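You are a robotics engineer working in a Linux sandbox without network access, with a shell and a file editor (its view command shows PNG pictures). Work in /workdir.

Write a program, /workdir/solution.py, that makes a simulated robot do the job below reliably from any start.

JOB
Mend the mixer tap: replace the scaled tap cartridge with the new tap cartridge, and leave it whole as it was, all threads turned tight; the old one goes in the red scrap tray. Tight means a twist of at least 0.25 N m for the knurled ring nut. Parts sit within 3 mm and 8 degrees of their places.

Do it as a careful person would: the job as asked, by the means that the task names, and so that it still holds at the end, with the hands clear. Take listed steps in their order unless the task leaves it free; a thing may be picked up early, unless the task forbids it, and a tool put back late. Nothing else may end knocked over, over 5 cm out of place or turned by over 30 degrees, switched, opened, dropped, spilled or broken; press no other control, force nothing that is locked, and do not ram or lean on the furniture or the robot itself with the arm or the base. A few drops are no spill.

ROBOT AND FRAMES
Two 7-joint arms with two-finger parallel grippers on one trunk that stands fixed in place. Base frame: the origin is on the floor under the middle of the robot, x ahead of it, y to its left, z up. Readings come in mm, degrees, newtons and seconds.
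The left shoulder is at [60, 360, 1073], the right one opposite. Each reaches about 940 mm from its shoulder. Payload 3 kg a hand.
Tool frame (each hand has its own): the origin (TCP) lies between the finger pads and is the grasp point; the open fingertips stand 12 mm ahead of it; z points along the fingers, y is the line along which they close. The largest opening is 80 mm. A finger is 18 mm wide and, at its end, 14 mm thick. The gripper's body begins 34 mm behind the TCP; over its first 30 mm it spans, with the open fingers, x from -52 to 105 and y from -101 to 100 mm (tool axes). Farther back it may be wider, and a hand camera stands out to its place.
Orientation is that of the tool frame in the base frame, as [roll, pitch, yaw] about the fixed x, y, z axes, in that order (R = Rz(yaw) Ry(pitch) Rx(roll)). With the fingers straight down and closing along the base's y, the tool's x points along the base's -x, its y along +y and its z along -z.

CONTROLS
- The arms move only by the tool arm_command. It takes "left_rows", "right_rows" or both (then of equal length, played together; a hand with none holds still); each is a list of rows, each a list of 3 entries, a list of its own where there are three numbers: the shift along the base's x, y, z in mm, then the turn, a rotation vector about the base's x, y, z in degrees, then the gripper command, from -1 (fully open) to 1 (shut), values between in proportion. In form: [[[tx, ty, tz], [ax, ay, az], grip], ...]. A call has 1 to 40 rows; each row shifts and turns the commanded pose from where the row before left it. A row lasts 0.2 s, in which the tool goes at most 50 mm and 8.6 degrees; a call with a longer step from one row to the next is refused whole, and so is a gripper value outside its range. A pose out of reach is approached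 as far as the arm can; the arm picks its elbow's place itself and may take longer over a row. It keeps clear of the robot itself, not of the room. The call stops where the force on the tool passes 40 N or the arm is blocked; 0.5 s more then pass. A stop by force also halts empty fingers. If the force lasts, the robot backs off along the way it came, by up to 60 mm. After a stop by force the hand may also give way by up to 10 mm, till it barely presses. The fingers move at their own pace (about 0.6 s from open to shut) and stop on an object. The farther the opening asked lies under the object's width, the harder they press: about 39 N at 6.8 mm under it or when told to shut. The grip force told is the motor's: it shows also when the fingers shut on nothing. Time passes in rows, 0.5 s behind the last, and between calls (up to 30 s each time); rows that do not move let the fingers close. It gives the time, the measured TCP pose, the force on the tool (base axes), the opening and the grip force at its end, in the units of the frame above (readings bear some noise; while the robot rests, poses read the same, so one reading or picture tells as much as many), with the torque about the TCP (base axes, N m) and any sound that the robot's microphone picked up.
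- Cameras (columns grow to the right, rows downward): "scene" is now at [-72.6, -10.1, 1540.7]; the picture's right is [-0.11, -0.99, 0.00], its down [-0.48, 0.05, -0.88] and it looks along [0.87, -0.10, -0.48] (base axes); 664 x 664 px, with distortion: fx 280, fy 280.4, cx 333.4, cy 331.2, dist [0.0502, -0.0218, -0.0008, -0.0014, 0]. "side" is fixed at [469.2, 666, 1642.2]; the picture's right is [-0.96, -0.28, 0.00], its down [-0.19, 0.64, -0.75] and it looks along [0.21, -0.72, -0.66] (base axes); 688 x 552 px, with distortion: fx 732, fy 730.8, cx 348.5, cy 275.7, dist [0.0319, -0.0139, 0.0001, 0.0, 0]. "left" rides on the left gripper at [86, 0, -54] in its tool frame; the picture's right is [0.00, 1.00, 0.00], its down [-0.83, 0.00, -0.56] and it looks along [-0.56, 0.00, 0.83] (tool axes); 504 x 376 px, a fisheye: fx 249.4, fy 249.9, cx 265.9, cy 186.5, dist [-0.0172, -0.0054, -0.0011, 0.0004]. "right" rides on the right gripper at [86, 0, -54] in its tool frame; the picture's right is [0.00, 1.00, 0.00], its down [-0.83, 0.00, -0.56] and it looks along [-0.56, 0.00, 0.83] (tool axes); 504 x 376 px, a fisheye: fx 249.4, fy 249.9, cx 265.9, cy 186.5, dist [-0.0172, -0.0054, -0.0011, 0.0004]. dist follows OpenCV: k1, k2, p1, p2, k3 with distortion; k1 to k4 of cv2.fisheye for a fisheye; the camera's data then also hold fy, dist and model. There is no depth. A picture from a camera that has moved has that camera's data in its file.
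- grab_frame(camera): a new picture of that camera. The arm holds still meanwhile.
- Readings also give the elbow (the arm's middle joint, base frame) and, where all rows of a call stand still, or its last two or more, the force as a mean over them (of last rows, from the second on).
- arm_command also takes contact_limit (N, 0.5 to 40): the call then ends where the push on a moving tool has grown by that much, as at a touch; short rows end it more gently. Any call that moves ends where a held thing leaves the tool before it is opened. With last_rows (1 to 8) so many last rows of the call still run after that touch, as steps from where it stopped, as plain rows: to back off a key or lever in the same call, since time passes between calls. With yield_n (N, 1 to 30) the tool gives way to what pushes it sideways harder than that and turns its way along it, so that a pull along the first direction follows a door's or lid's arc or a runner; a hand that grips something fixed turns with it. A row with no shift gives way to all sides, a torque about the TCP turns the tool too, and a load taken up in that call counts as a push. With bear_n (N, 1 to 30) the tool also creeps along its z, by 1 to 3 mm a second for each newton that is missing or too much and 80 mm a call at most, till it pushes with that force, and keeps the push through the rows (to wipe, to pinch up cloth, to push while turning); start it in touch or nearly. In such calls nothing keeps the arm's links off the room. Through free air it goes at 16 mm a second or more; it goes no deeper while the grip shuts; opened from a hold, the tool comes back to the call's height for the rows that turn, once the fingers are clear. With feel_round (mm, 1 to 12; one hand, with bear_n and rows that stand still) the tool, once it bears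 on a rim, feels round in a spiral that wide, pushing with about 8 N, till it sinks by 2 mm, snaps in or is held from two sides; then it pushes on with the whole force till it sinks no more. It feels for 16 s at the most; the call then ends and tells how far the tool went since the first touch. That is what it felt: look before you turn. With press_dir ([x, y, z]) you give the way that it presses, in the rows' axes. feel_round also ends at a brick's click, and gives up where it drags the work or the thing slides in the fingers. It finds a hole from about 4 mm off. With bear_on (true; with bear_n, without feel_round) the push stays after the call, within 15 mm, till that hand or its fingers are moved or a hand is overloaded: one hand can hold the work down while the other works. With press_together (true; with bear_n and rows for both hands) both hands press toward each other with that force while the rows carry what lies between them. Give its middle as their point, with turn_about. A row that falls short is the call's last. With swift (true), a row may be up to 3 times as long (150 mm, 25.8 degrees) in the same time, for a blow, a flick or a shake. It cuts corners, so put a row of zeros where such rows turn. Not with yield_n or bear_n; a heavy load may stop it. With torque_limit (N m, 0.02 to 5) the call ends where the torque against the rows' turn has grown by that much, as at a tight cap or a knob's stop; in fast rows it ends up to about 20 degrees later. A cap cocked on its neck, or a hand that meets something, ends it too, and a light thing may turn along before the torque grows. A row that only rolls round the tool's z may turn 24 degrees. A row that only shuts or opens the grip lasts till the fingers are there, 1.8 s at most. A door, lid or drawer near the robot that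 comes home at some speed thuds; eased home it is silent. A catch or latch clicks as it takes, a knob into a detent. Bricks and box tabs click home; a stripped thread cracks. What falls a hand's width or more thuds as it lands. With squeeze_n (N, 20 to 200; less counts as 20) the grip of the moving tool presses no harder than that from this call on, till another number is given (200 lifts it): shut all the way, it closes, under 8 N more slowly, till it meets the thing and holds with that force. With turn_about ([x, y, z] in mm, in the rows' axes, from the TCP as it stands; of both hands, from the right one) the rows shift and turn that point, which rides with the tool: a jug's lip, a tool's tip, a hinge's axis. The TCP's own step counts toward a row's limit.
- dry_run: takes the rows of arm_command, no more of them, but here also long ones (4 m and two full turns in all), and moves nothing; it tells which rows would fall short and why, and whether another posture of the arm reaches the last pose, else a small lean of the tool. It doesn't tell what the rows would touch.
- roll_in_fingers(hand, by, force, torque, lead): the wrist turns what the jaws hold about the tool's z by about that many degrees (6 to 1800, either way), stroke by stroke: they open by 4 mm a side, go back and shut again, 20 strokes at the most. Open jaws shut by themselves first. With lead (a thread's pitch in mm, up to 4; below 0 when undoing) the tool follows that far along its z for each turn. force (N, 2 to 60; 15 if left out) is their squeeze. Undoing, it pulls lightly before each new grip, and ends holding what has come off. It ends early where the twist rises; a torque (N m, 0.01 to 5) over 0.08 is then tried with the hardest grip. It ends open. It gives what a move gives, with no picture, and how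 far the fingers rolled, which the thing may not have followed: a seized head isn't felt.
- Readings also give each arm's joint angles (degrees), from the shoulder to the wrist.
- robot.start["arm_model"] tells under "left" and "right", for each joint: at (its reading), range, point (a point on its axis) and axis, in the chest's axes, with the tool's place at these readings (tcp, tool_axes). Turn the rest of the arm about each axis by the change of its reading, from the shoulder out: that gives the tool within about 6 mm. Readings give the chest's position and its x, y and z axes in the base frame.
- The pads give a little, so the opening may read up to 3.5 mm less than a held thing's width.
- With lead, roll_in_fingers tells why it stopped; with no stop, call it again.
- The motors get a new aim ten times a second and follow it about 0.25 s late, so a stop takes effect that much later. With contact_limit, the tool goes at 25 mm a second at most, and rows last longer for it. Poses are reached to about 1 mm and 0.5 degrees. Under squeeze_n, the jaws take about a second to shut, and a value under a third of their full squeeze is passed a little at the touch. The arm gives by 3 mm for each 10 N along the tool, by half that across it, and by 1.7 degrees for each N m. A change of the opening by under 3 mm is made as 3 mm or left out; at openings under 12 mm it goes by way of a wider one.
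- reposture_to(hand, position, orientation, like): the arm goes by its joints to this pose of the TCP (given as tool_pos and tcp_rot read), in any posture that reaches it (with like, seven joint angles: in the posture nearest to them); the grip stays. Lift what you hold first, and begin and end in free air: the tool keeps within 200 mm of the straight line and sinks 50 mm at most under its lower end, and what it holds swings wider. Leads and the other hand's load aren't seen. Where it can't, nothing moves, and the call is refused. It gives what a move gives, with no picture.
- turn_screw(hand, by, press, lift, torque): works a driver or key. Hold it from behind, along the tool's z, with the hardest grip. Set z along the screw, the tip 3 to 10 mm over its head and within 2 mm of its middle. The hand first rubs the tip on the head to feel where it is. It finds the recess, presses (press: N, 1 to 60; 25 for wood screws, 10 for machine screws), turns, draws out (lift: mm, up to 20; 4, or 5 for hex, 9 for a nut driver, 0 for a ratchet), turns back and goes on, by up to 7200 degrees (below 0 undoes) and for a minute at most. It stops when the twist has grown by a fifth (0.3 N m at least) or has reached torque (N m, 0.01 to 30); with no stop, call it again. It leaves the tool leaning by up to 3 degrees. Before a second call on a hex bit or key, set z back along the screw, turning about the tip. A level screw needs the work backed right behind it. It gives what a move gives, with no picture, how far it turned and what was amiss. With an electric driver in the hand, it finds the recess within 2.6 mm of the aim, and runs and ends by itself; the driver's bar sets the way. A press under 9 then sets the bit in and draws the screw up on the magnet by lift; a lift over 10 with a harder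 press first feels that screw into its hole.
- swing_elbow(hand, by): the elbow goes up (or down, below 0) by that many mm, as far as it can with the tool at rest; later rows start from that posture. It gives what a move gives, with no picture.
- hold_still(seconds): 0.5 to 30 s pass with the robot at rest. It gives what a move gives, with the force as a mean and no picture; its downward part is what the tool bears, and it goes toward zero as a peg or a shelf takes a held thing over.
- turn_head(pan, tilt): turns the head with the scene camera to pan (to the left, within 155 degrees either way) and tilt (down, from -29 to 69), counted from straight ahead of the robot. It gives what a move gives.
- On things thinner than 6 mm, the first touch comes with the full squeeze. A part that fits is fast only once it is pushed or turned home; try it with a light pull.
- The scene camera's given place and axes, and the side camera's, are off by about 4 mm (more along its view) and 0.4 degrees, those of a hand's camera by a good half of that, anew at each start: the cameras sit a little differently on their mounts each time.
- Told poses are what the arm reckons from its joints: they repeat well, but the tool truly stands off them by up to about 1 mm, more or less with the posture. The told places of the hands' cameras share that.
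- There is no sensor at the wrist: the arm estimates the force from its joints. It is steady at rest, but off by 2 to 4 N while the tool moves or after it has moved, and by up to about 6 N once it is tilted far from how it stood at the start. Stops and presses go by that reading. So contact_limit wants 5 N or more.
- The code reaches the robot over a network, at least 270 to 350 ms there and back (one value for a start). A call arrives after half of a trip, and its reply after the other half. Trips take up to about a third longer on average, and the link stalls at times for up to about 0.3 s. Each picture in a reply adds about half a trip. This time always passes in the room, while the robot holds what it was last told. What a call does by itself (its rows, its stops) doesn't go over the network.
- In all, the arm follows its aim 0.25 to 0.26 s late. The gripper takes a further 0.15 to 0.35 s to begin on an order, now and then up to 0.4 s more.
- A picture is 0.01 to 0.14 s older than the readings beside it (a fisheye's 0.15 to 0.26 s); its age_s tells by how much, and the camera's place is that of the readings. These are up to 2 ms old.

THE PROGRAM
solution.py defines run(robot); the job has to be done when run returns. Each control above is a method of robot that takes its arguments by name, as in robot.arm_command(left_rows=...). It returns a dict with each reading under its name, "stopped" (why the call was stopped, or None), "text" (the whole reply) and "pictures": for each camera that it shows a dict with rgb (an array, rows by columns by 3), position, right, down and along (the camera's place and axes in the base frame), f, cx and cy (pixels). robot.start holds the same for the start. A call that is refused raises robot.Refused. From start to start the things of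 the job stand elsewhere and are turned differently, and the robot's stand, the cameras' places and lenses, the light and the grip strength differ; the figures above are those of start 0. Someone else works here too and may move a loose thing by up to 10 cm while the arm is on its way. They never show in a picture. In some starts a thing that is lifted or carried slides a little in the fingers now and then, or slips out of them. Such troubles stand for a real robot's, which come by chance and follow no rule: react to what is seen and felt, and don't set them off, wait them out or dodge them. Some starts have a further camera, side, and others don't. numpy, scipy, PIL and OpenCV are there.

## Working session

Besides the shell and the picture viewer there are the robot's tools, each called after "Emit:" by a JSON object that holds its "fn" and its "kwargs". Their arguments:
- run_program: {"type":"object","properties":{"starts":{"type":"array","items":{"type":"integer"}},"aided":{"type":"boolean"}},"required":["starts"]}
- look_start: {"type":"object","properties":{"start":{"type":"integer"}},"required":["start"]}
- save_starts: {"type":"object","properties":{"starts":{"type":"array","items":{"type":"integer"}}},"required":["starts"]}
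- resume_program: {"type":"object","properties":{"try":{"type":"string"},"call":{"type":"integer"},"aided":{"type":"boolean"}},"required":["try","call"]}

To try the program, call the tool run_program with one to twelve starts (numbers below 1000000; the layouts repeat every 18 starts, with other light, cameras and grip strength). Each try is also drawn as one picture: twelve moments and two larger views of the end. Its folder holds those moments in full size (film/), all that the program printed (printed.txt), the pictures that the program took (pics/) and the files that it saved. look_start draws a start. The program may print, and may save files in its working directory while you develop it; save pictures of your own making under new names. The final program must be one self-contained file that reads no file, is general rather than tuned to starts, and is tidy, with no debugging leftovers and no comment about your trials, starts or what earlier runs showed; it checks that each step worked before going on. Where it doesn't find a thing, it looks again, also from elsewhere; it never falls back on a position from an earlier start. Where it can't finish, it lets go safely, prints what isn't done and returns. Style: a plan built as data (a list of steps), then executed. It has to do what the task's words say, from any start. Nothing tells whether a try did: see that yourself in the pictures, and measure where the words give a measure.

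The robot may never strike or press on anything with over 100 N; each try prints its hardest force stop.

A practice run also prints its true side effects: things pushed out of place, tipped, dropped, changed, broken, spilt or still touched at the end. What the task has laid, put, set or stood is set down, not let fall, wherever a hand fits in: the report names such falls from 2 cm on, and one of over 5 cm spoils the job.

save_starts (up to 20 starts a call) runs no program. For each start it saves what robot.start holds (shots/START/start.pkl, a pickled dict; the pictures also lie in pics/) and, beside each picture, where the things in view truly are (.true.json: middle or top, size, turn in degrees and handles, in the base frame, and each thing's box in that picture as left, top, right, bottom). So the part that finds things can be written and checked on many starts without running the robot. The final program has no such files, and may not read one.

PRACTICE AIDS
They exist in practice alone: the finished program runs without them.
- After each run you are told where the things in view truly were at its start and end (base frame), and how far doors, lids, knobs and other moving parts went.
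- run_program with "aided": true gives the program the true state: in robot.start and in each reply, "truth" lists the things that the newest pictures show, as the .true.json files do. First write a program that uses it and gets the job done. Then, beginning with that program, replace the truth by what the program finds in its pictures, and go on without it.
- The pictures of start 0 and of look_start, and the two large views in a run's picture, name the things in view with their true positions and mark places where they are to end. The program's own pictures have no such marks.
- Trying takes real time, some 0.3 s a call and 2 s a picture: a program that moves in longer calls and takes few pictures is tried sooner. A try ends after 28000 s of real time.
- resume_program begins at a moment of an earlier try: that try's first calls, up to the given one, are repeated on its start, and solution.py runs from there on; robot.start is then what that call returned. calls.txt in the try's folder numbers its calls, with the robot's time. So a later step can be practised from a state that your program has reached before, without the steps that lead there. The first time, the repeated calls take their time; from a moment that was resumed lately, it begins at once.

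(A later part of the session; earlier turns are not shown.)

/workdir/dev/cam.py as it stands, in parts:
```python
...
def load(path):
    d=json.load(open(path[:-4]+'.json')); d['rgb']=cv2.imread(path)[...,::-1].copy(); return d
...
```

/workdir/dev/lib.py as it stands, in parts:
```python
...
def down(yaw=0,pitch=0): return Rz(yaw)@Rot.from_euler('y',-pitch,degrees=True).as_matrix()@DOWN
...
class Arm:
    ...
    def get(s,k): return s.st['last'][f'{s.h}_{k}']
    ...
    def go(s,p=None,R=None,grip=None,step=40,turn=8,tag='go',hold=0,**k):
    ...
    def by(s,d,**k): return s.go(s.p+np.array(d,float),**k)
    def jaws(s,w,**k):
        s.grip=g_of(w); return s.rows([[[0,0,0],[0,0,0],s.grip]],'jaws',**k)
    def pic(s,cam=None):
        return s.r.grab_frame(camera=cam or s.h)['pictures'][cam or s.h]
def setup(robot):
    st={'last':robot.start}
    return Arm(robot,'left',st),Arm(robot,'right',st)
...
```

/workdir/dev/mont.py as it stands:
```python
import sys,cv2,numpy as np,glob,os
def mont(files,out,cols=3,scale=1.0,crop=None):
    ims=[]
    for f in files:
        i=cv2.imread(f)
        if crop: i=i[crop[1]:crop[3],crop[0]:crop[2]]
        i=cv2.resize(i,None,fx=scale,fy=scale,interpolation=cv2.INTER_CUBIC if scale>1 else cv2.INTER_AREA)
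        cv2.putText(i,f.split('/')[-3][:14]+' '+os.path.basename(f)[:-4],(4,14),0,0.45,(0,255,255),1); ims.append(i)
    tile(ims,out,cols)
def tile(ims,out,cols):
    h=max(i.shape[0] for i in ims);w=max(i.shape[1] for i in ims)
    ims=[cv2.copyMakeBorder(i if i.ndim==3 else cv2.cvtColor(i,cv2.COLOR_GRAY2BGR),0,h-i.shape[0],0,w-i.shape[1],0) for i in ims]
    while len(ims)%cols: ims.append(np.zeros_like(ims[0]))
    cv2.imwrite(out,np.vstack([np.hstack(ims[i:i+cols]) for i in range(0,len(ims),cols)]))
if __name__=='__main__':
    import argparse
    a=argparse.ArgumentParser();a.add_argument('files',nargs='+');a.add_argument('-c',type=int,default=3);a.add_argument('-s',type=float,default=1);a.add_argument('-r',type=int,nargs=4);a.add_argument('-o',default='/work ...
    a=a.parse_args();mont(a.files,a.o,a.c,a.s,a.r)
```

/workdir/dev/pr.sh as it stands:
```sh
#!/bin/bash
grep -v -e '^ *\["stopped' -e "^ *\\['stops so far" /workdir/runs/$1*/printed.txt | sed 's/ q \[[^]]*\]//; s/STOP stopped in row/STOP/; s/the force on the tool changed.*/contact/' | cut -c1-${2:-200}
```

View /workdir/m.png

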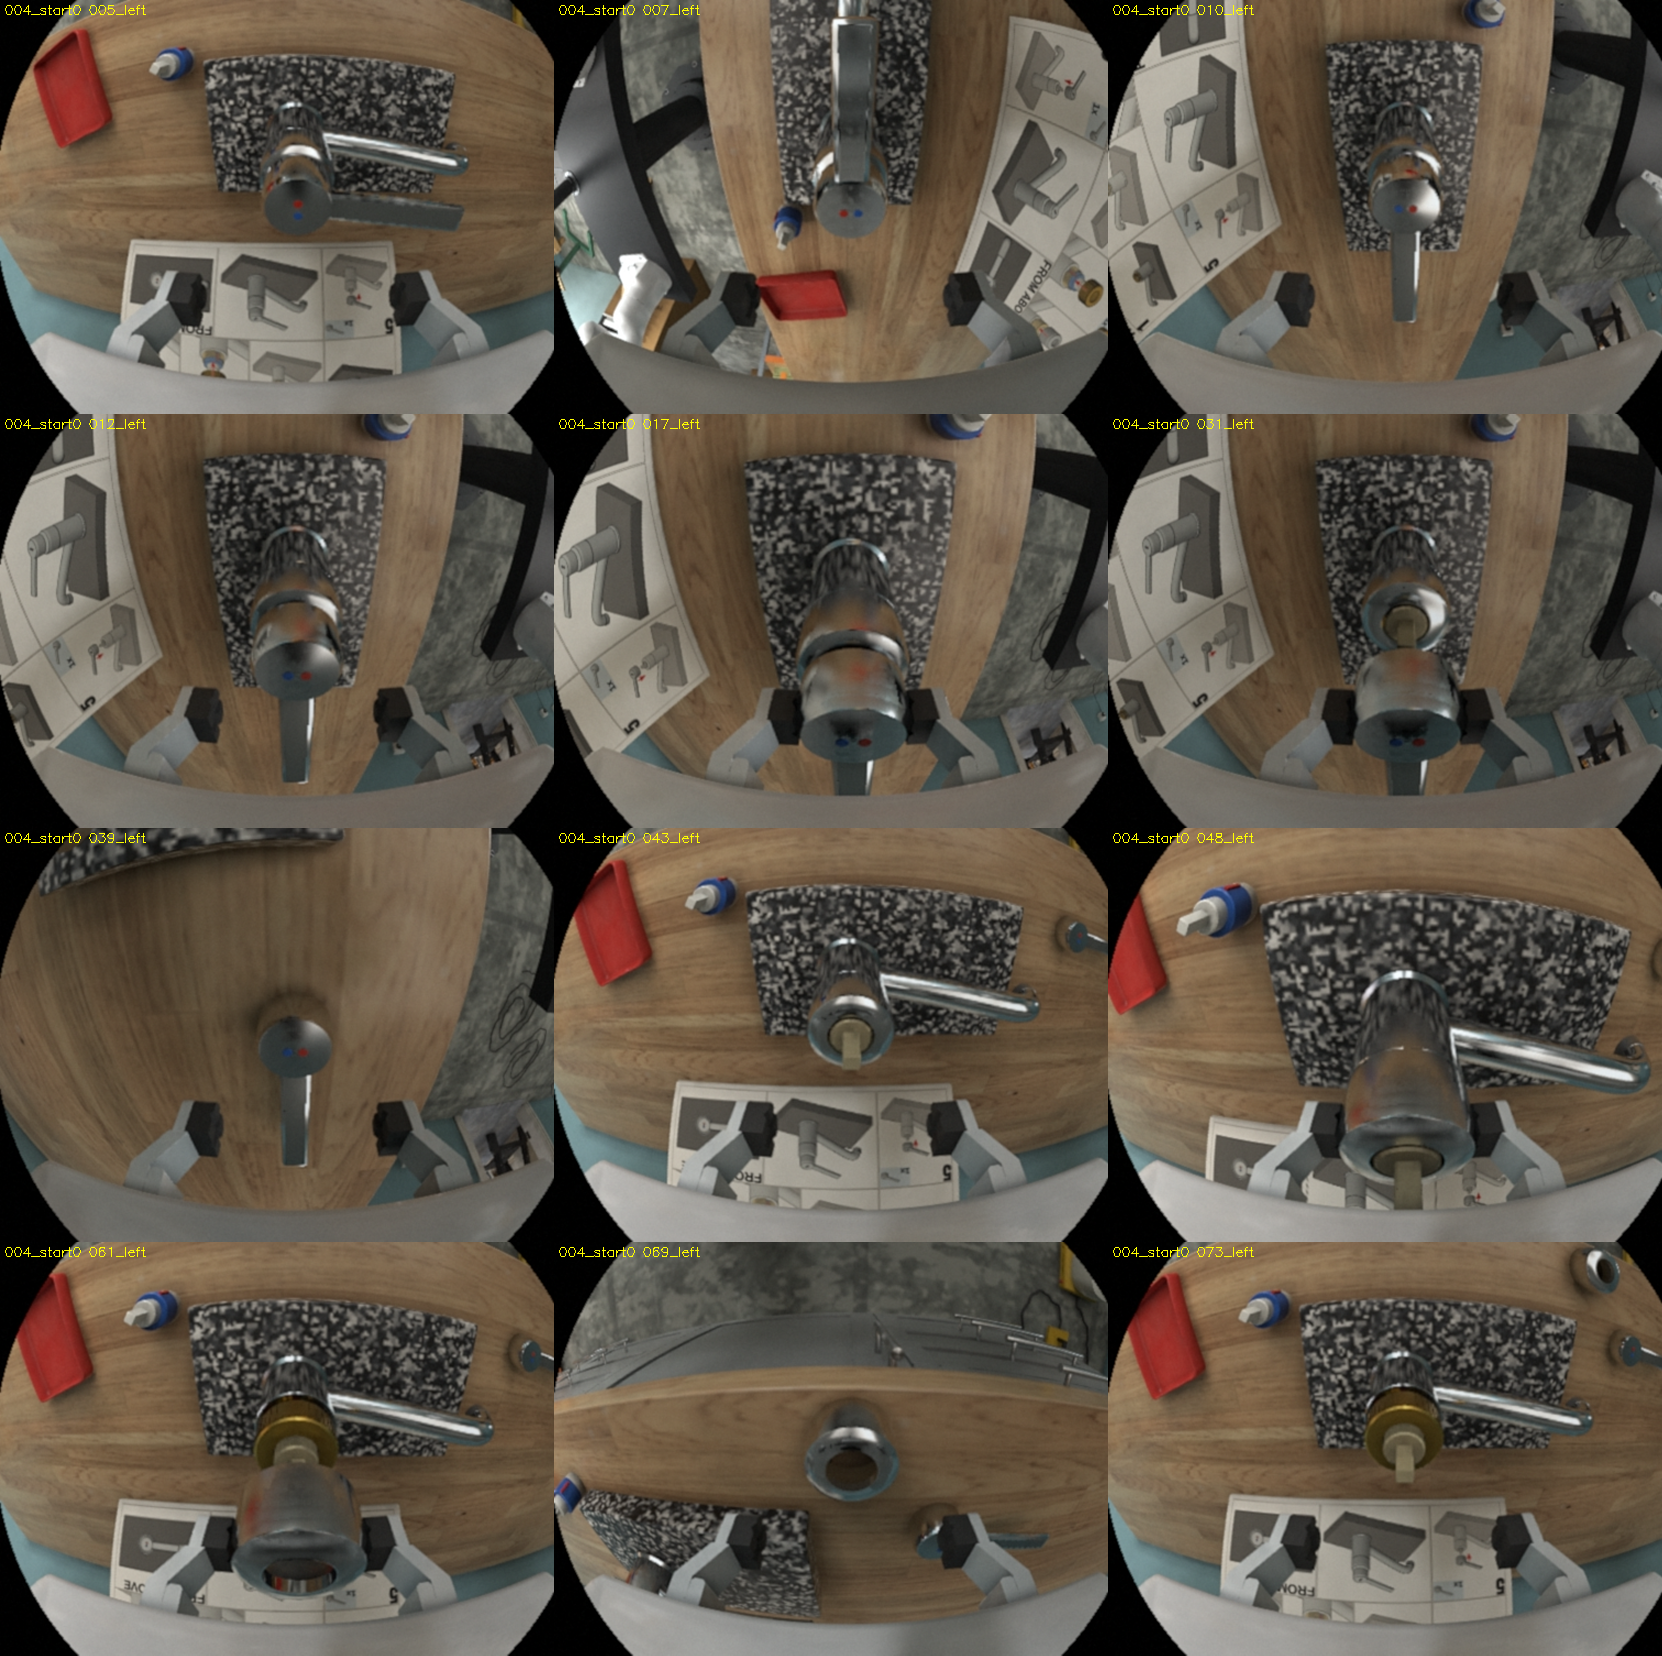

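View /workdir/m1.png

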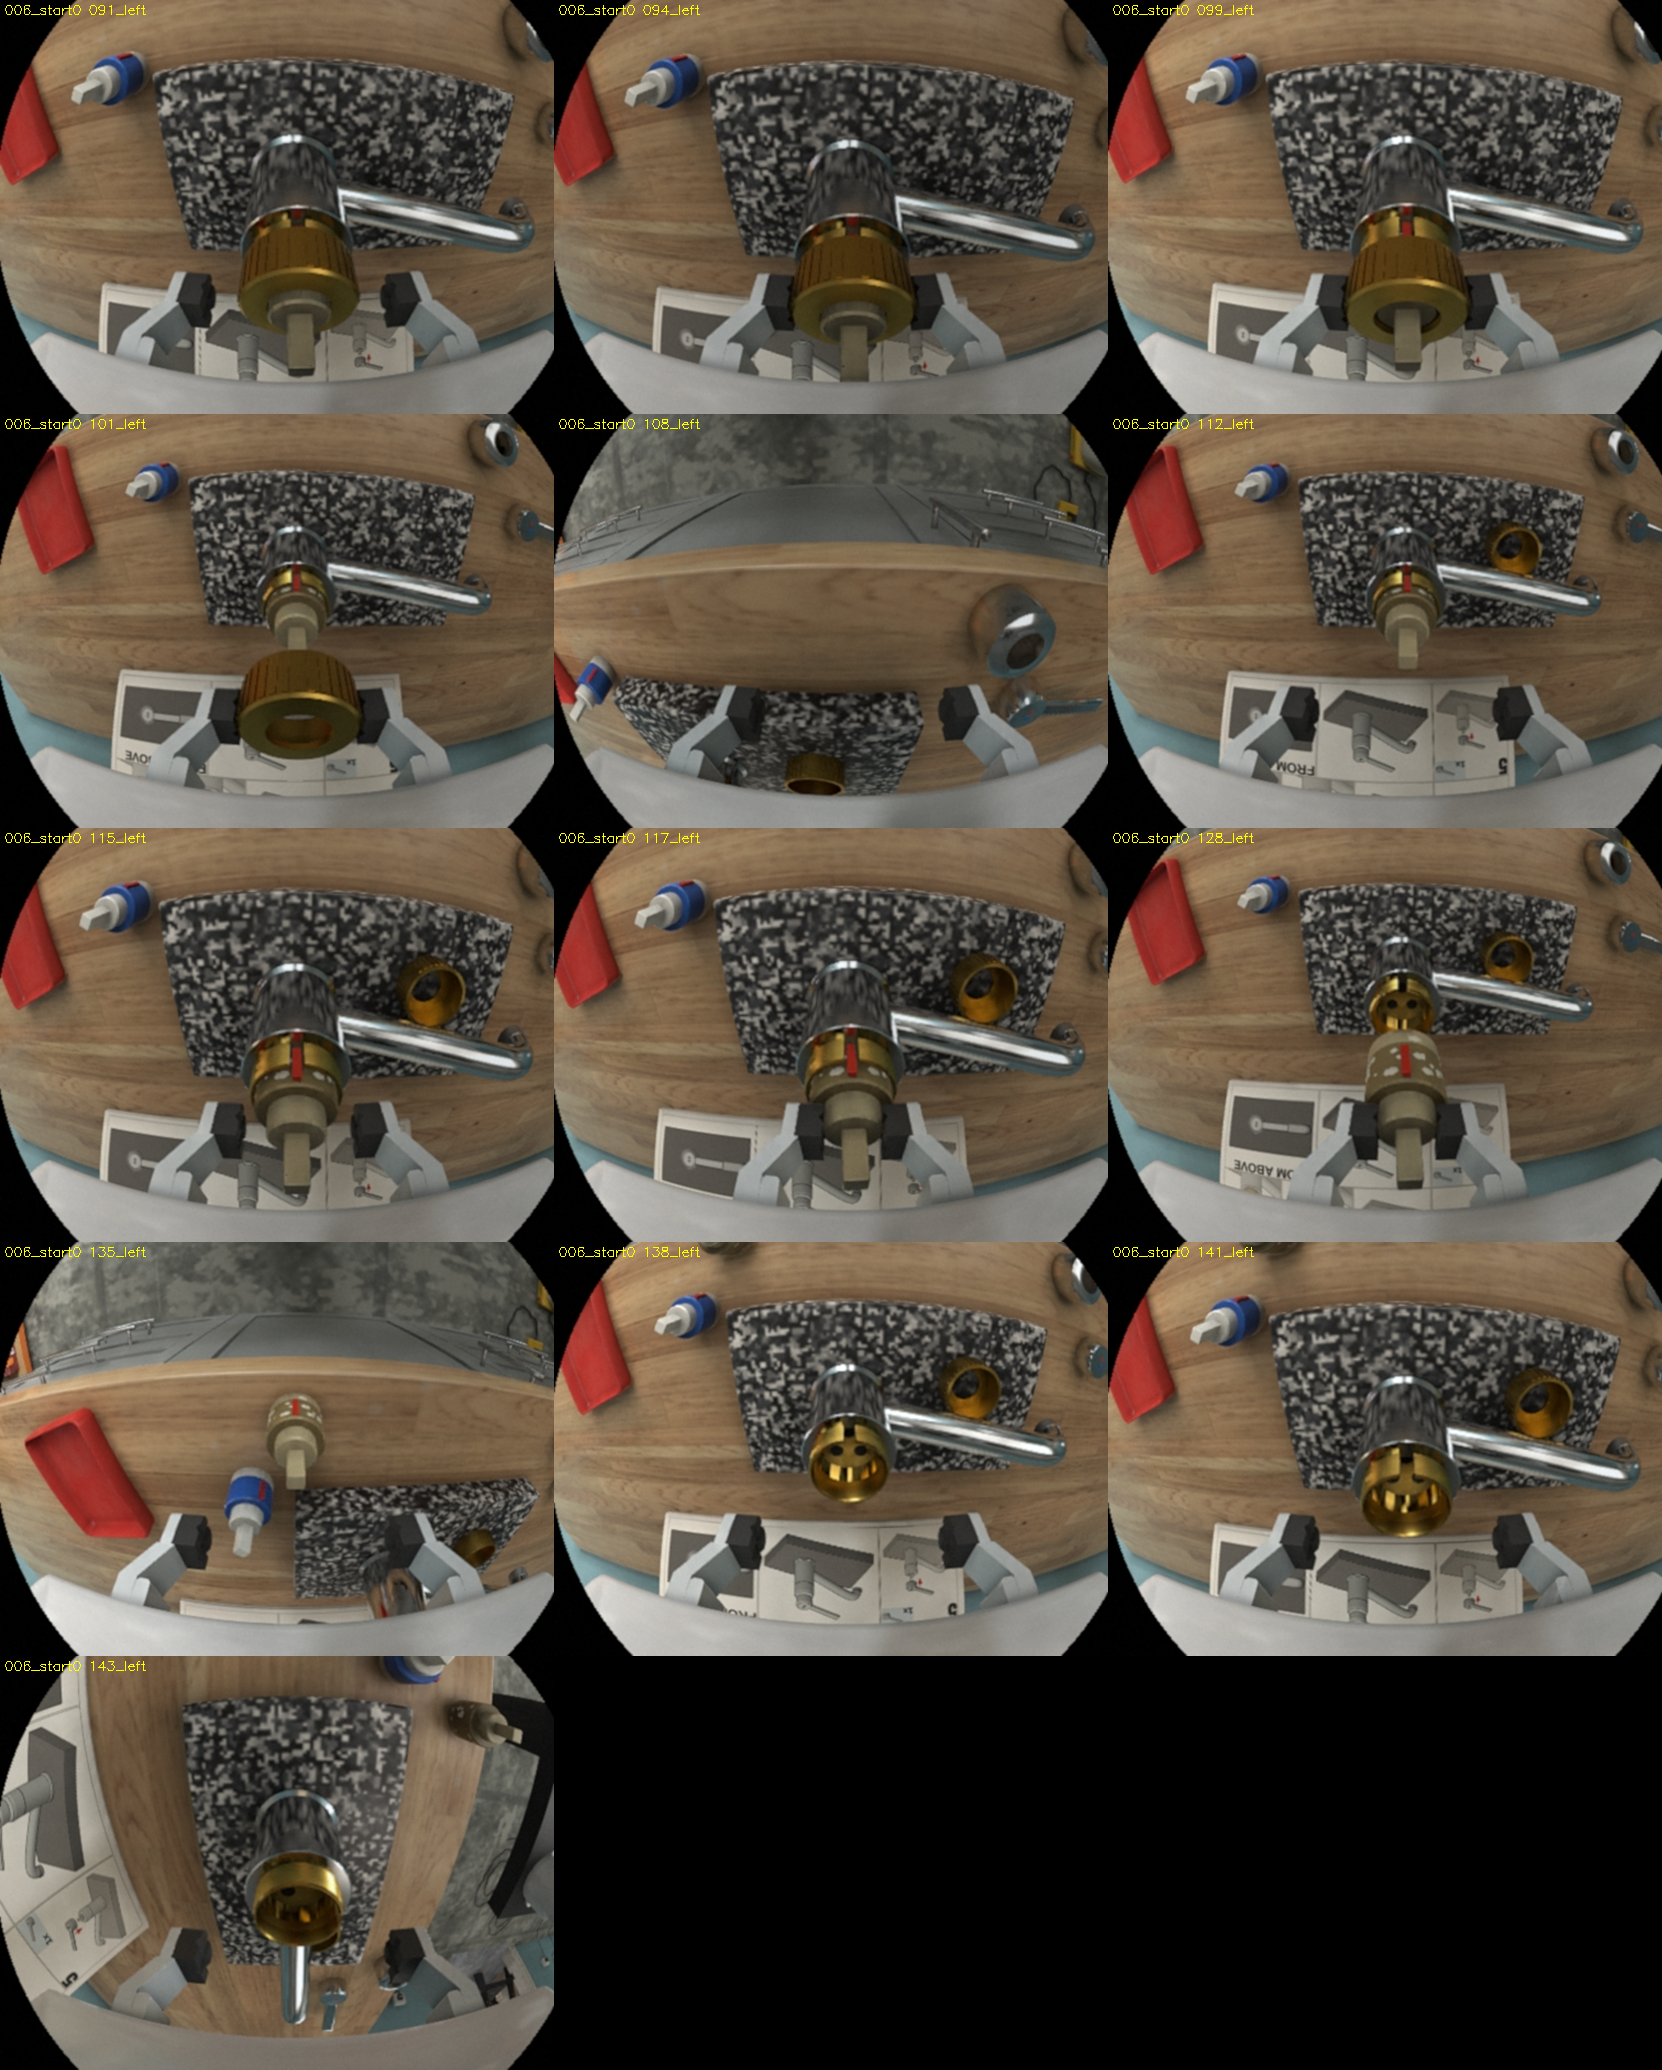

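```bash
cd /workdir; cat dev/e11.py; tail -8 runs/014_start10/calls.txt; dev/pr.sh 014 | tail -12; ls runs/014_start10 runs/014_start10/pics; grep -h TRUE runs/007_start10/printed.txt runs/010_start10/printed.txt | tail -20; python3 - <<'E'
import pickle
s=pickle.load(open('/workdir/shots/10/start.pkl','rb'))
print(s['arm_model']['left']); print(s['text'][:1500])
E
```

```text
def run(robot):
    L,R=setup(robot)
    T=np.array([648,150.])
    at=lambda z,c=T:[c[0],c[1],z]
    L.jaws(58); L.go(at(1044.5),down(0)); L.jaws(0)
    for i in range(6): L.rows([[Z,[0,0,1],1]],'undo')
    L.rows([[Z,[0,0,5],1]]*12,'undo'); look(L,'nut')
    L.rows([[Z,[0,0,-5],1]]*4,'tight')
    for i in range(14): L.rows([[Z,[0,0,-2.5],1]]*2,'tight')
    look(L,'nut')
    L.rows([[Z,[0,0,5],1]]*16,'undo'); look(L,'nut')
    L.jaws(58); L.go(at(1044.5),down(0))
    o=L.note(robot.roll_in_fingers(hand='left',by=360,force=25,torque=0.5,lead=1.5),'roll'); look(L,'nut')
    o=L.note(robot.roll_in_fingers(hand='left',by=90,force=25,torque=0.5,lead=1.5),'roll'); look(L,'nut')
    o=L.note(robot.roll_in_fingers(hand='left',by=90,force=25,torque=0.8,lead=1.5),'roll'); look(L,'nut')
235 394.7 s arm_command
236 397.2 s arm_command
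237 414.9 s roll_in_fingers
238 415.3 s grab_frame
239 433.6 s roll_in_fingers
240 433.9 s grab_frame
241 443.9 s roll_in_fingers
242 444.2 s grab_frame
   TRUE knurled ring nut [648.0, 150.0, 1034.0] 67.0 0 [1024.0, 1045.0]
jaws t 394.7 left [648.6, 150.1, 1044.2] [-179.9, 0.1, -123.9] F [-0.3, 0.2, 0.4] T [-0.3, -0.09, -0.08] open 58.3 0.0  
go t 397.2 left [647.3, 150.4, 1044.2] [-180.0, 0.1, 179.9] F [-0.3, 0.3, 0.2] T [-0.16, 0.1, -0.1] open 58.3 0.2  
roll t 414.9 left [648.2, 149.4, 1044.1] [180.0, 0.0, 175.5] F [-0.3, -0.1, -0.3] T [-0.09, -0.02, -0.1] open 70.6 0.1 STOP the twist at the wrist rose to the torque asked for
      ['fingers rolled: 49.0', 'strokes: 2', 'stopped: the twist at the wrist rose to the torque asked for']
   TRUE knurled ring nut [648.0, 150.0, 1034.0] 33.0 0 [1023.0, 1045.0]
roll t 433.6 left [648.3, 150.6, 1044.2] [179.9, 0.0, 86.1] F [-0.4, -0.1, -0.5] T [-0.29, -0.17, 0.05] open 70.6 0.1  
      ['fingers rolled: 90.0', 'strokes: 3']
   TRUE knurled ring nut [648.0, 150.0, 1034.0] 32.0 0 [1023.0, 1045.0]
roll t 443.9 left [646.9, 148.6, 1044.0] [-180.0, -0.3, -3.8] F [-0.7, 0.2, 0.0] T [-0.25, 0.25, -0.05] open 70.6 0.1  
      ['fingers rolled: 90.0', 'strokes: 2']
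   TRUE knurled ring nut [648.0, 150.0, 1034.0] 31.0 0 [1023.0, 1045.0]
runs/014_start10:
calls.txt
film
film.png
pics
printed.txt
solution.py

runs/014_start10/pics:
246_left.json
246_left.png
258_left.json
258_left.png
275_left.json
275_left.png
277_left.json
277_left.png
282_left.json
282_left.png
284_left.json
284_left.png
287_left.json
287_left.png
   TRUE new tap cartridge [522.0, 143.0, 945.0] 116.0 0 [910.0, 980.0]
   TRUE tap dome [648.0, 150.0, 1036.0] -90.0 0 [1019.0, 1053.0]
   TRUE tap lever [596.0, 373.0, 927.0] 22.0 90 [898.0, 955.0]
   TRUE tap dome [648.0, 150.0, 1106.0] -90.0 0 [1089.0, 1123.0]
   TRUE new tap cartridge [522.0, 143.0, 945.0] 116.0 0 [910.0, 980.0]
   TRUE tap dome [690.0, 391.0, 927.0] -86.0 0 [910.0, 944.0]
   TRUE tap lever [596.0, 373.0, 927.0] 22.0 90 [898.0, 955.0]
   TRUE tap leaflet [940.0, 99.0, 1043.0] -97.0 0 [910.0, 1175.0]
   TRUE knurled ring nut [648.0, 150.0, 1039.0] -88.0 0 [1028.0, 1049.0]
   TRUE knurled ring nut [648.0, 150.0, 1042.0] 92.0 0 [1031.0, 1053.0]
   TRUE knurled ring nut [648.0, 151.0, 1099.0] 92.0 0 [1088.0, 1110.0]
   TRUE new tap cartridge [648.0, 150.0, 1091.0] -90.0 0 [1055.0, 1126.0]
   TRUE new tap cartridge [651.0, 150.0, 1069.0] -90.0 0 [1034.0, 1104.0]
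   TRUE new tap cartridge [647.0, 150.0, 1049.0] -90.0 0 [1014.0, 1084.0]
   TRUE new tap cartridge [648.0, 150.0, 1067.0] -90.0 0 [1031.0, 1102.0]
   TRUE new tap cartridge [648.0, 150.0, 1064.0] -78.0 1 [1029.0, 1099.0]
   TRUE new tap cartridge [648.0, 150.0, 1051.0] -84.0 1 [1016.0, 1086.0]
   TRUE new tap cartridge [648.0, 150.0, 1049.0] -87.0 1 [1013.0, 1084.0]
   TRUE new tap cartridge [648.0, 150.0, 1050.0] -90.0 1 [1015.0, 1085.0]
   TRUE new tap cartridge [647.0, 149.0, 1041.0] -90.0 0 [1006.0, 1076.0]
{'at': [2.98, -21.89, -3.43, 110.5, -1.31, 91.27, -0.3], 'range': [[-164.0, 164.0], [-99.0, 99.0], [-164.0, 164.0], [6.0, 174.0], [-164.0, 164.0], [-33.0, 179.0], [-209.0, 119.0]], 'point': [[60.0, 360.0, 0.0], [60.0, 360.0, 0.0], [-57.6, 366.1, 293.2], [18.9, 367.1, 323.9], [400.9, 370.5, 415.4], [400.9, 370.5, 415.4], [489.0, 370.9, 308.6]], 'axis': [[0.0, 0.0, -1.0], [0.0519, 0.9987, 0.0], [0.3723, -0.0194, -0.9279], [-0.0036, 0.9997, -0.0223], [-0.9997, -0.0041, -0.0236], [-0.0041, 1.0, 0.0006], [-0.0014, -0.0006, 1.0]], 'slides': [False, False, False, False, False, False, False], 'tcp': [489.2, 371.0, 208.6], 'tool_axes': [[-1.0, 0.0011, -0.0014], [0.0011, 1.0, 0.0006], [0.0014, 0.0006, -1.0]]}
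t: 0.0
left_tool_pos: [489.1, 370.9, 1281.6]
left_tcp_rot: [-180.0, 0.1, 179.9]
left_force: [0.0, 0.0, 0.0]
left_ft_torque: [0.0, 0.0, 0.0]
left_opening: 80.1
left_finger_force: 0.0
left_joint angles: [3.0, -21.9, -3.4, 110.5, -1.3, 91.3, -0.3]
left_elbow: [19.0, 367.0, 1397.1]
right_tool_pos: [477.0, -87.2, 1259.7]
right_tcp_rot: [-179.9, 0.0, -180.0]
right_force: [0.0, -0.1, 0.2]
right_ft_torque: [0.0, -0.01, 0.01]
right_opening: 80.1
right_finger_force: 0.0
right_joint angles: [26.3, -10.6, 6.2, 102.6, 1.0, 87.9, 32.3]
right_elbow: [76.0, -341.9, 1399.0]
chest position: [0.1, -0.0, 1073.0]
chest axes: [[1.0, -0.0004, 0.0], [0.0004, 1.0, 0.0], [0.0, 0.0, 1.0]]
head pan, tilt: [11.4, 29.8]
```

```bash
cd /workdir; cat > dev/e12.py <<'E'
def run(robot):
    L,R=setup(robot)
    T=np.array([648,150.])
    at=lambda z,c=T:[c[0],c[1],z]
    L.go(at(1120),down(0)); L.jaws(0)
    # slab height
    P=[590,290]; L.go(at(1120,P),down(-45)); L.go(at(1040,P),down(-45)); L.pic()
    L.go(at(1120,P),down(0)); 
    P=[648,85]; L.go(at(1120,P),down(90)); L.pic()
    P=[640,540]; L.go(at(1120,P),down(0))
    L.go(at(935,P),down(0)); L.go(at(915,P),contact_limit=5,step=1,tag='TOUCH 0'); L.by([0,0,10]); L.jaws(50); L.go(at(915,P),contact_limit=5,step=1,tag='TOUCH 0 open')
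    for yaw,ths in ((0,(20,30,40,55,70)),(-179,(-30,-45,-55,-65,-75,-85))):
        L.go(at(1050,P),down(0)); L.go(at(1050,P),down(yaw/2)); L.go(at(1050,P),down(yaw))
        for th in ths:
            t=np.radians(abs(th)); h=max(15,(105 if th>0 else 60)*np.sin(t)-34*np.cos(t))+12+(20 if abs(th)>60 else 0)
            L.go(at(910+h+15,P)); L.go(at(910+h+15,P),down(yaw,th));  L.go(at(910+h,P),down(yaw,th))
            L.go(at(912,P),contact_limit=5,step=1.5,tag=f'TOUCH {th}'); print(L.get('joint angles'))
            if abs(th) in (55,75): robot.grab_frame(camera='scene'); robot.grab_frame(camera='side')
            L.by([0,0,40])
    L.go(at(1050,P)); L.go(at(1050,P),down(-179)); L.go(at(1050,P),down(-90)); L.go(at(1050,P),down(0))
E
cat dev/lib.py dev/e12.py > solution.py; python3 -c "
import sys; sys.path.insert(0,'dev')
from lib import *
print(down(0,30)[:,2], down(0,30)[:,0])"
```

```text
[ 0.5        0.        -0.8660254] [-0.8660254  0.        -0.5      ]
```

Emit:
{"fn": "resume_program", "kwargs": {"try": "014_start10", "call": 242, "aided": true}}

```text
start 10: the program ran to its end; ended at 688 s after 107 calls; force stops 1, the hardest at 52 N; side effects: none; picture: runs/015_start10/film.png
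truly, at the start (base frame, mm): new tap cartridge middle [522.0, 143.0, 945.0], turned 116.0 degrees; tap dome middle [648.0, 150.0, 1036.0], turned -90.0 degrees; tap lever middle [648.0, 189.0, 1077.0], turned -90.0 degrees; tray top [614.0, -97.0, 914.0], turned 173.0 degrees; red scrap tray middle [614.0, -97.0, 922.0], turned 173.0 degrees
truly, at the end (base frame, mm): new tap cartridge middle [647.0, 149.0, 1041.0], turned -91.0 degrees; knurled ring nut middle [648.0, 150.0, 1034.0], turned 31.0 degrees; tap dome middle [690.0, 391.0, 927.0], turned -86.0 degrees; tap lever middle [596.0, 373.0, 927.0], turned 22.0 degrees; scaled tap cartridge middle [614.0, -97.0, 949.0], turned -87.0 degrees; tray top [615.0, -98.0, 914.0], turned 173.0 degrees; top left new kitchen units drawer middle [725.0, 703.0, 778.0], slid to 0.0 (shut 0.0, open 475.0); red scrap tray middle [615.0, -98.0, 922.0], turned 173.0 degrees
truly, parts that move: top left new kitchen units drawer slides from 0 (shut) to 475 (open) mm: 0 at the start, 0 to 0 on the way, 0 at the end; second left new kitchen units drawer slides from 0 (shut) to 475 (open) mm: 0 at the start, 0 to 0 on the way, 0 at the end
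 540.1, 1006.2] [-178.6, -75.1, -0.3] F [3.3, 0.6, 0.4] T [-0.22, 0.23, -0.15] open 50.4 0.1  
go t 657.9 left [640.5, 539.4, 991.6] [179.3, -75.0, 1.7] F [2.7, -0.4, -0.9] T [-0.22, -0.1, -0.01] open 50.4 0.0  
TOUCH -75 t 665.0 left [639.9, 539.4, 948.2] [179.0, -74.5, 2.0] F [3.4, -1.2, 0.5] T [-0.27, 0.27, 0.15] open 50.4 0.1 STOP stopped in row 31 (left hand): the force on the tool changed by as much as was asked; the commanded pose now l
[-107.5, 98.5, 78.7, 127.6, -163.9, 25.0, -115.7]
go t 667.0 left [640.2, 540.1, 987.8] [179.1, -74.9, 2.0] F [2.7, -1.6, -0.8] T [-0.3, -0.06, -0.02] open 50.4 0.0  
go t 668.0 left [640.0, 538.9, 1014.4] [179.1, -74.9, 1.9] F [3.1, -1.0, -0.1] T [-0.31, 0.15, 0.01] open 50.4 0.2  
go t 669.3 left [639.1, 540.3, 1015.2] [178.3, -80.5, 2.7] F [3.5, -0.6, 0.2] T [-0.14, 0.26, -0.11] open 50.4 0.0  
      ['left hand out of reach, approached as far as the arm can: row 2 (row 2: joint 2, 5 at its end (1 is at the shoulder); short by 1.0 mm and 5.0 degrees)']
go t 670.4 left [640.5, 540.7, 1014.0] [178.1, -80.5, 2.8] F [3.2, -0.5, 0.5] T [-0.14, 0.3, -0.12] open 50.4 0.0  
      ['left hand out of reach, approached as far as the arm can: row 1 (row 1: joint 2, 5 at its end (1 is at the shoulder); short by 16.0 mm and 4.0 degrees)']
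TOUCH -85 t 673.2 left [640.2, 541.7, 1003.0] [177.4, -80.0, 3.0] F [2.2, -0.2, 1.0] T [-0.18, 0.37, -0.06] open 50.4 0.1  
      ['left hand out of reach, approached as far as the arm can: row 10 (row 10: joint 2, 5 at its end (1 is at the shoulder); short by 4.0 mm and 1.0 degrees)']
TOUCH -85 t 676.0 left [639.9, 542.7, 991.2] [179.1, -79.0, 0.8] F [2.2, -0.5, 0.7] T [-0.34, 0.41, 0.04] open 50.4 0.0  
      ['left hand out of reach, approached as far as the arm can: row 10 (row 10: joint 2, 5 at its end (1 is at the shoulder); short by 4.0 mm and 1.0 degrees)']
[-108.0, 98.4, 82.3, 127.8, -164.0, 22.7, -115.1]
go t 677.1 left [640.3, 542.7, 1031.8] [179.0, -78.8, 1.0] F [2.5, 0.3, -1.5] T [-0.26, -0.12, -0.17] open 50.4 0.1  
go t 678.2 left [639.3, 539.4, 1049.5] [179.1, -78.9, 0.8] F [3.4, -0.2, -1.3] T [-0.39, 0.06, -0.01] open 50.4 0.1  
go t 681.0 left [640.2, 541.0, 1050.7] [179.8, -0.2, 1.0] F [-0.4, 1.3, -1.2] T [-0.11, -0.11, -0.24] open 50.4 0.0  
go t 684.4 left [640.0, 539.5, 1048.7] [-179.9, 0.3, 90.3] F [-0.2, 0.5, 0.2] T [-0.07, -0.05, -0.1] open 50.4 0.1  
go t 687.6 left [640.9, 540.7, 1050.2] [-179.8, -0.1, -179.8] F [0.3, 1.3, 0.5] T [-0.1, -0.01, -0.25] open 50.4 0.1
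```

```bash
cd /workdir; dev/pr.sh 015 170 | grep -A1 -e TOUCH -e STOP | grep -v '^--'; ls runs/015_start10/pics | grep png; python3 dev/mont.py runs/015_start10/pics/*.png -c 3 -s 1 -o m.png
```

```text
go t 455.4 left [649.3, 132.7, 1087.1] [179.4, 1.0, -88.9] F [1.1, -0.6, 0.8] T [-0.03, 0.18, -0.09] open 0.0 26.2 STOP 2 (left hand): the force on the tool passed its li
go t 457.7 left [649.2, 134.1, 1088.5] [179.4, 1.0, -88.9] F [1.1, -1.2, 0.1] T [-0.02, 0.24, 0.0] open 0.0 26.2  
TOUCH 0 t 460.9 left [649.5, 138.2, 1088.0] [179.4, 1.1, -88.8] F [1.5, 0.1, 1.1] T [-0.12, 0.13, 0.07] open 0.0 26.1 STOP 7 (left hand): contact
go t 462.7 left [650.2, 137.4, 1097.5] [178.9, 0.9, -88.3] F [0.1, -0.3, -0.6] T [-0.15, 0.02, -0.14] open 0.0 26.5  
TOUCH 0 open t 473.5 left [650.5, 175.3, 1076.6] [178.3, 1.3, -86.8] F [-0.9, -0.4, -0.1] T [-0.02, -0.05, -0.17] open 50.4 0.0  
TOUCH 0 open t 482.5 left [649.9, 212.8, 1055.1] [177.2, 1.1, -84.9] F [0.0, -1.4, 0.2] T [-0.18, -0.05, -0.28] open 50.4 0.0  
TOUCH 0 open t 491.5 left [648.8, 251.3, 1032.8] [176.1, 1.6, -81.9] F [0.4, 0.9, 0.7] T [-0.15, -0.05, -0.08] open 50.4 0.0  
TOUCH 0 open t 500.7 left [644.4, 282.8, 1018.4] [175.7, 1.3, -80.0] F [0.6, 0.0, 0.2] T [-0.19, 0.13, 0.05] open 50.4 0.0  
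TOUCH 0 open t 509.8 left [638.4, 318.4, 1009.9] [174.8, 0.0, -77.2] F [-0.1, -0.6, 0.7] T [-0.03, -0.01, 0.01] open 50.4 0.0  
TOUCH 0 open t 518.9 left [632.9, 356.8, 1003.6] [173.7, -2.0, -73.9] F [0.0, -1.0, 0.8] T [-0.02, 0.01, -0.22] open 50.4 0.0  
TOUCH 0 open t 527.3 left [628.1, 385.7, 995.5] [172.7, -2.8, -70.9] F [-0.5, 0.2, 0.8] T [-0.19, 0.05, -0.18] open 50.4 0.0  
      ['left hand out of reach, approached as far as the arm can: row 33 (row 33: joint 2, 7 at its end (1 is at the shoulder); short by 3.0 mm and 1.0 degrees)']
TOUCH 0 open t 529.9 left [626.9, 391.0, 992.0] [172.7, -2.8, -70.4] F [0.4, 0.6, 0.5] T [-0.13, 0.11, -0.23] open 50.4 0.1  
      ['left hand out of reach, approached as far as the arm can: row 9 (row 9: joint 2, 7 at its end (1 is at the shoulder); short by 3.0 mm and 1.0 degrees)']
TOUCH 0 open t 532.9 left [625.4, 398.0, 987.8] [172.7, -2.5, -69.5] F [-0.7, -0.7, 1.1] T [0.09, 0.02, -0.03] open 50.4 0.1  
      ['left hand out of reach, approached as far as the arm can: row 11 (row 11: joint 2, 7 at its end (1 is at the shoulder); short by 3.0 mm and 1.0 degrees)']
TOUCH 0 open t 535.9 left [624.3, 405.7, 984.5] [172.7, -2.5, -69.0] F [-0.1, 0.4, 0.3] T [-0.05, 0.2, 0.08] open 50.4 0.2  
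      ['left hand out of reach, approached as far as the arm can: row 11 (row 11: joint 2, 7 at its end (1 is at the shoulder); short by 3.0 mm and 1.0 degrees)']
TOUCH 0 open t 539.0 left [623.2, 412.1, 981.5] [172.8, -2.2, -68.1] F [-0.5, -0.3, 0.6] T [-0.05, 0.14, 0.03] open 50.4 0.0  
      ['left hand out of reach, approached as far as the arm can: row 11 (row 11: joint 2, 7 at its end (1 is at the shoulder); short by 3.0 mm and 1.0 degrees)']
TOUCH 0 open t 540.5 left [622.7, 414.5, 980.1] [172.8, -2.2, -68.1] F [-0.3, 0.0, -0.1] T [-0.14, 0.16, 0.08] open 50.4 0.1  
go t 541.5 left [622.8, 414.4, 980.2] [172.8, -2.2, -68.1] F [-0.2, 0.0, -0.1] T [-0.14, 0.16, 0.07] open 50.4 0.0  
TOUCH 20 t 549.0 left [619.6, 425.6, 978.3] [172.8, -2.2, -66.6] F [0.0, -0.4, 0.6] T [-0.06, 0.13, -0.15] open 50.4 0.1  
      ['left hand out of reach, approached as far as the arm can: row 7 (row 7: joint 2, 7 at its end (1 is at the shoulder); short by 4.0 mm and 1.0 degrees)']
TOUCH 20 t 551.2 left [619.3, 431.3, 973.9] [172.8, -2.1, -66.2] F [-0.4, 0.5, 1.6] T [-0.07, 0.1, -0.08] open 50.4 0.1  
      ['left hand out of reach, approached as far as the arm can: row 7 (row 7: joint 2, 7 at its end (1 is at the shoulder); short by 4.0 mm and 1.0 degrees)']
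TOUCH 20 t 553.4 left [619.6, 437.4, 970.1] [172.8, -2.2, -65.7] F [0.9, -0.9, 1.2] T [0.1, 0.27, -0.13] open 50.4 0.0  
      ['left hand out of reach, approached as far as the arm can: row 7 (row 7: joint 2, 7 at its end (1 is at the shoulder); short by 4.0 mm and 1.0 degrees)']
TOUCH 30 t 560.2 left [619.1, 452.2, 999.2] [172.8, -2.1, -64.4] F [0.3, 0.1, 0.7] T [-0.11, -0.06, -0.22] open 50.4 0.1  
      ['left hand out of reach, approached as far as the arm can: row 8 (row 8: joint 2, 7 at its end (1 is at the shoulder); short by 4.0 mm and 1.0 degrees)']
TOUCH 30 t 562.7 left [619.8, 457.6, 992.2] [172.9, -2.1, -63.4] F [1.2, 0.5, 0.9] T [-0.24, 0.17, -0.08] open 50.4 0.1  
      ['left hand out of reach, approached as far as the arm can: row 8 (row 8: joint 2, 7 at its end (1 is at the shoulder); short by 4.0 mm and 1.0 degrees)']
TOUCH 30 t 565.1 left [619.6, 461.9, 985.1] [173.0, -1.6, -63.0] F [-1.1, 0.2, 1.1] T [-0.14, -0.02, 0.0] open 50.4 0.1  
      ['left hand out of reach, approached as far as the arm can: row 8 (row 8: joint 2, 7 at its end (1 is at the shoulder); short by 4.0 mm and 1.0 degrees)']
TOUCH 40 t 571.6 left [618.8, 477.6, 1014.4] [172.7, -2.3, -61.9] F [0.3, 0.2, 0.3] T [-0.24, 0.15, -0.15] open 50.4 0.0  
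      ['left hand out of reach, approached as far as the arm can: row 7 (row 7: joint 2, 7 at its end (1 is at the shoulder); short by 3.0 mm and 1.0 degrees)']
TOUCH 40 t 573.8 left [619.0, 482.6, 1008.9] [172.6, -2.8, -61.1] F [-0.4, -0.3, 0.9] T [-0.02, 0.08, -0.15] open 50.4 0.0  
      ['left hand out of reach, approached as far as the arm can: row 7 (row 7: joint 2, 7 at its end (1 is at the shoulder); short by 3.0 mm and 1.0 degrees)']
TOUCH 40 t 576.1 left [617.8, 488.5, 1002.9] [172.1, -3.1, -60.2] F [0.6, 0.0, 1.4] T [-0.16, 0.16, -0.03] open 50.4 0.2  
      ['left hand out of reach, approached as far as the arm can: row 7 (row 7: joint 2, 7 at its end (1 is at the shoulder); short by 3.0 mm and 1.0 degrees)']
TOUCH 55 t 583.2 left [618.5, 502.3, 1026.9] [172.0, -3.6, -58.7] F [0.2, -0.4, 1.1] T [-0.13, 0.11, -0.2] open 50.4 0.1  
      ['left hand out of reach, approached as far as the arm can: row 9 (row 9: joint 2, 7 at its end (1 is at the shoulder); short by 3.0 mm and 1.0 degrees)']
TOUCH 55 t 586.1 left [618.7, 506.5, 1015.3] [171.8, -4.0, -57.7] F [0.2, 0.6, 1.6] T [-0.31, 0.1, -0.2] open 50.4 0.1  
      ['left hand out of reach, approached as far as the arm can: row 10 (row 10: joint 2, 7 at its end (1 is at the shoulder); short by 3.0 mm and 1.0 degrees)']
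TOUCH 55 t 589.0 left [618.8, 512.5, 1003.9] [171.3, -4.2, -56.9] F [-0.5, 0.0, 1.0] T [-0.09, -0.09, -0.08] open 50.4 0.1  
      ['left hand out of reach, approached as far as the arm can: row 10 (row 10: joint 2, 7 at its end (1 is at the shoulder); short by 3.0 mm and 1.0 degrees)']
TOUCH 70 t 598.2 left [622.8, 525.6, 1026.1] [171.4, -4.7, -55.6] F [0.4, 0.2, 1.0] T [-0.08, 0.13, -0.23] open 50.4 0.0  
      ['left hand out of reach, approached as far as the arm can: row 14 (row 14: joint 2, 7 at its end (1 is at the shoulder); short by 3.0 mm and 1.0 degrees)']
TOUCH 70 t 601.9 left [623.9, 528.9, 1008.1] [170.8, -5.0, -54.6] F [-0.2, 0.2, 1.0] T [-0.21, 0.09, -0.01] open 50.4 0.0  
      ['left hand out of reach, approached as far as the arm can: row 14 (row 14: joint 2, 7 at its end (1 is at the shoulder); short by 3.0 mm and 1.0 degrees)']
TOUCH 70 t 605.0 left [625.0, 530.8, 992.3] [170.6, -5.2, -53.8] F [1.1, -0.5, 0.5] T [-0.24, 0.19, -0.09] open 50.4 0.1  
[-78.4, 98.7, 111.3, 102.0, -82.9, 112.8, -208.7]
TOUCH -30 t 622.1 left [639.3, 539.6, 925.1] [179.9, -30.0, 1.0] F [2.3, -0.4, 0.5] T [-0.25, 0.26, 0.01] open 50.4 0.1 STOP 10 (left hand): contact
[-98.8, 81.7, 86.3, 125.9, -101.6, 56.1, -146.5]
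TOUCH -45 t 630.1 left [640.1, 539.5, 925.0] [180.0, -44.8, 1.1] F [1.6, 1.2, 1.4] T [-0.39, 0.09, -0.16] open 50.4 0.3 STOP 14 (left hand): contact
[-102.4, 83.0, 81.5, 128.8, -118.9, 41.2, -137.5]
TOUCH -55 t 639.2 left [640.2, 540.7, 927.0] [179.5, -55.0, 1.3] F [3.7, 0.6, 0.9] T [-0.31, 0.39, -0.19] open 50.4 0.1 STOP 19 (left hand): contact
[-103.0, 81.4, 77.8, 127.8, -134.0, 29.9, -125.6]
TOUCH -65 t 652.4 left [640.1, 540.8, 938.0] [179.4, -64.8, 1.5] F [2.8, -0.2, 0.8] T [-0.31, 0.16, -0.05] open 50.4 0.0 STOP 31 (left hand): contact
[-104.5, 85.8, 77.8, 127.4, -150.5, 25.9, -115.5]
TOUCH -75 t 665.0 left [639.9, 539.4, 948.2] [179.0, -74.5, 2.0] F [3.4, -1.2, 0.5] T [-0.27, 0.27, 0.15] open 50.4 0.1 STOP 31 (left hand): contact
[-107.5, 98.5, 78.7, 127.6, -163.9, 25.0, -115.7]
TOUCH -85 t 673.2 left [640.2, 541.7, 1003.0] [177.4, -80.0, 3.0] F [2.2, -0.2, 1.0] T [-0.18, 0.37, -0.06] open 50.4 0.1  
      ['left hand out of reach, approached as far as the arm can: row 10 (row 10: joint 2, 5 at its end (1 is at the shoulder); short by 4.0 mm and 1.0 degrees)']
TOUCH -85 t 676.0 left [639.9, 542.7, 991.2] [179.1, -79.0, 0.8] F [2.2, -0.5, 0.7] T [-0.34, 0.41, 0.04] open 50.4 0.0  
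      ['left hand out of reach, approached as far as the arm can: row 10 (row 10: joint 2, 5 at its end (1 is at the shoulder); short by 4.0 mm and 1.0 degrees)']
289_left.png
294_left.png
297_left.png
350_scene.png
351_side.png
378_scene.png
379_side.png
390_scene.png
391_side.png
```

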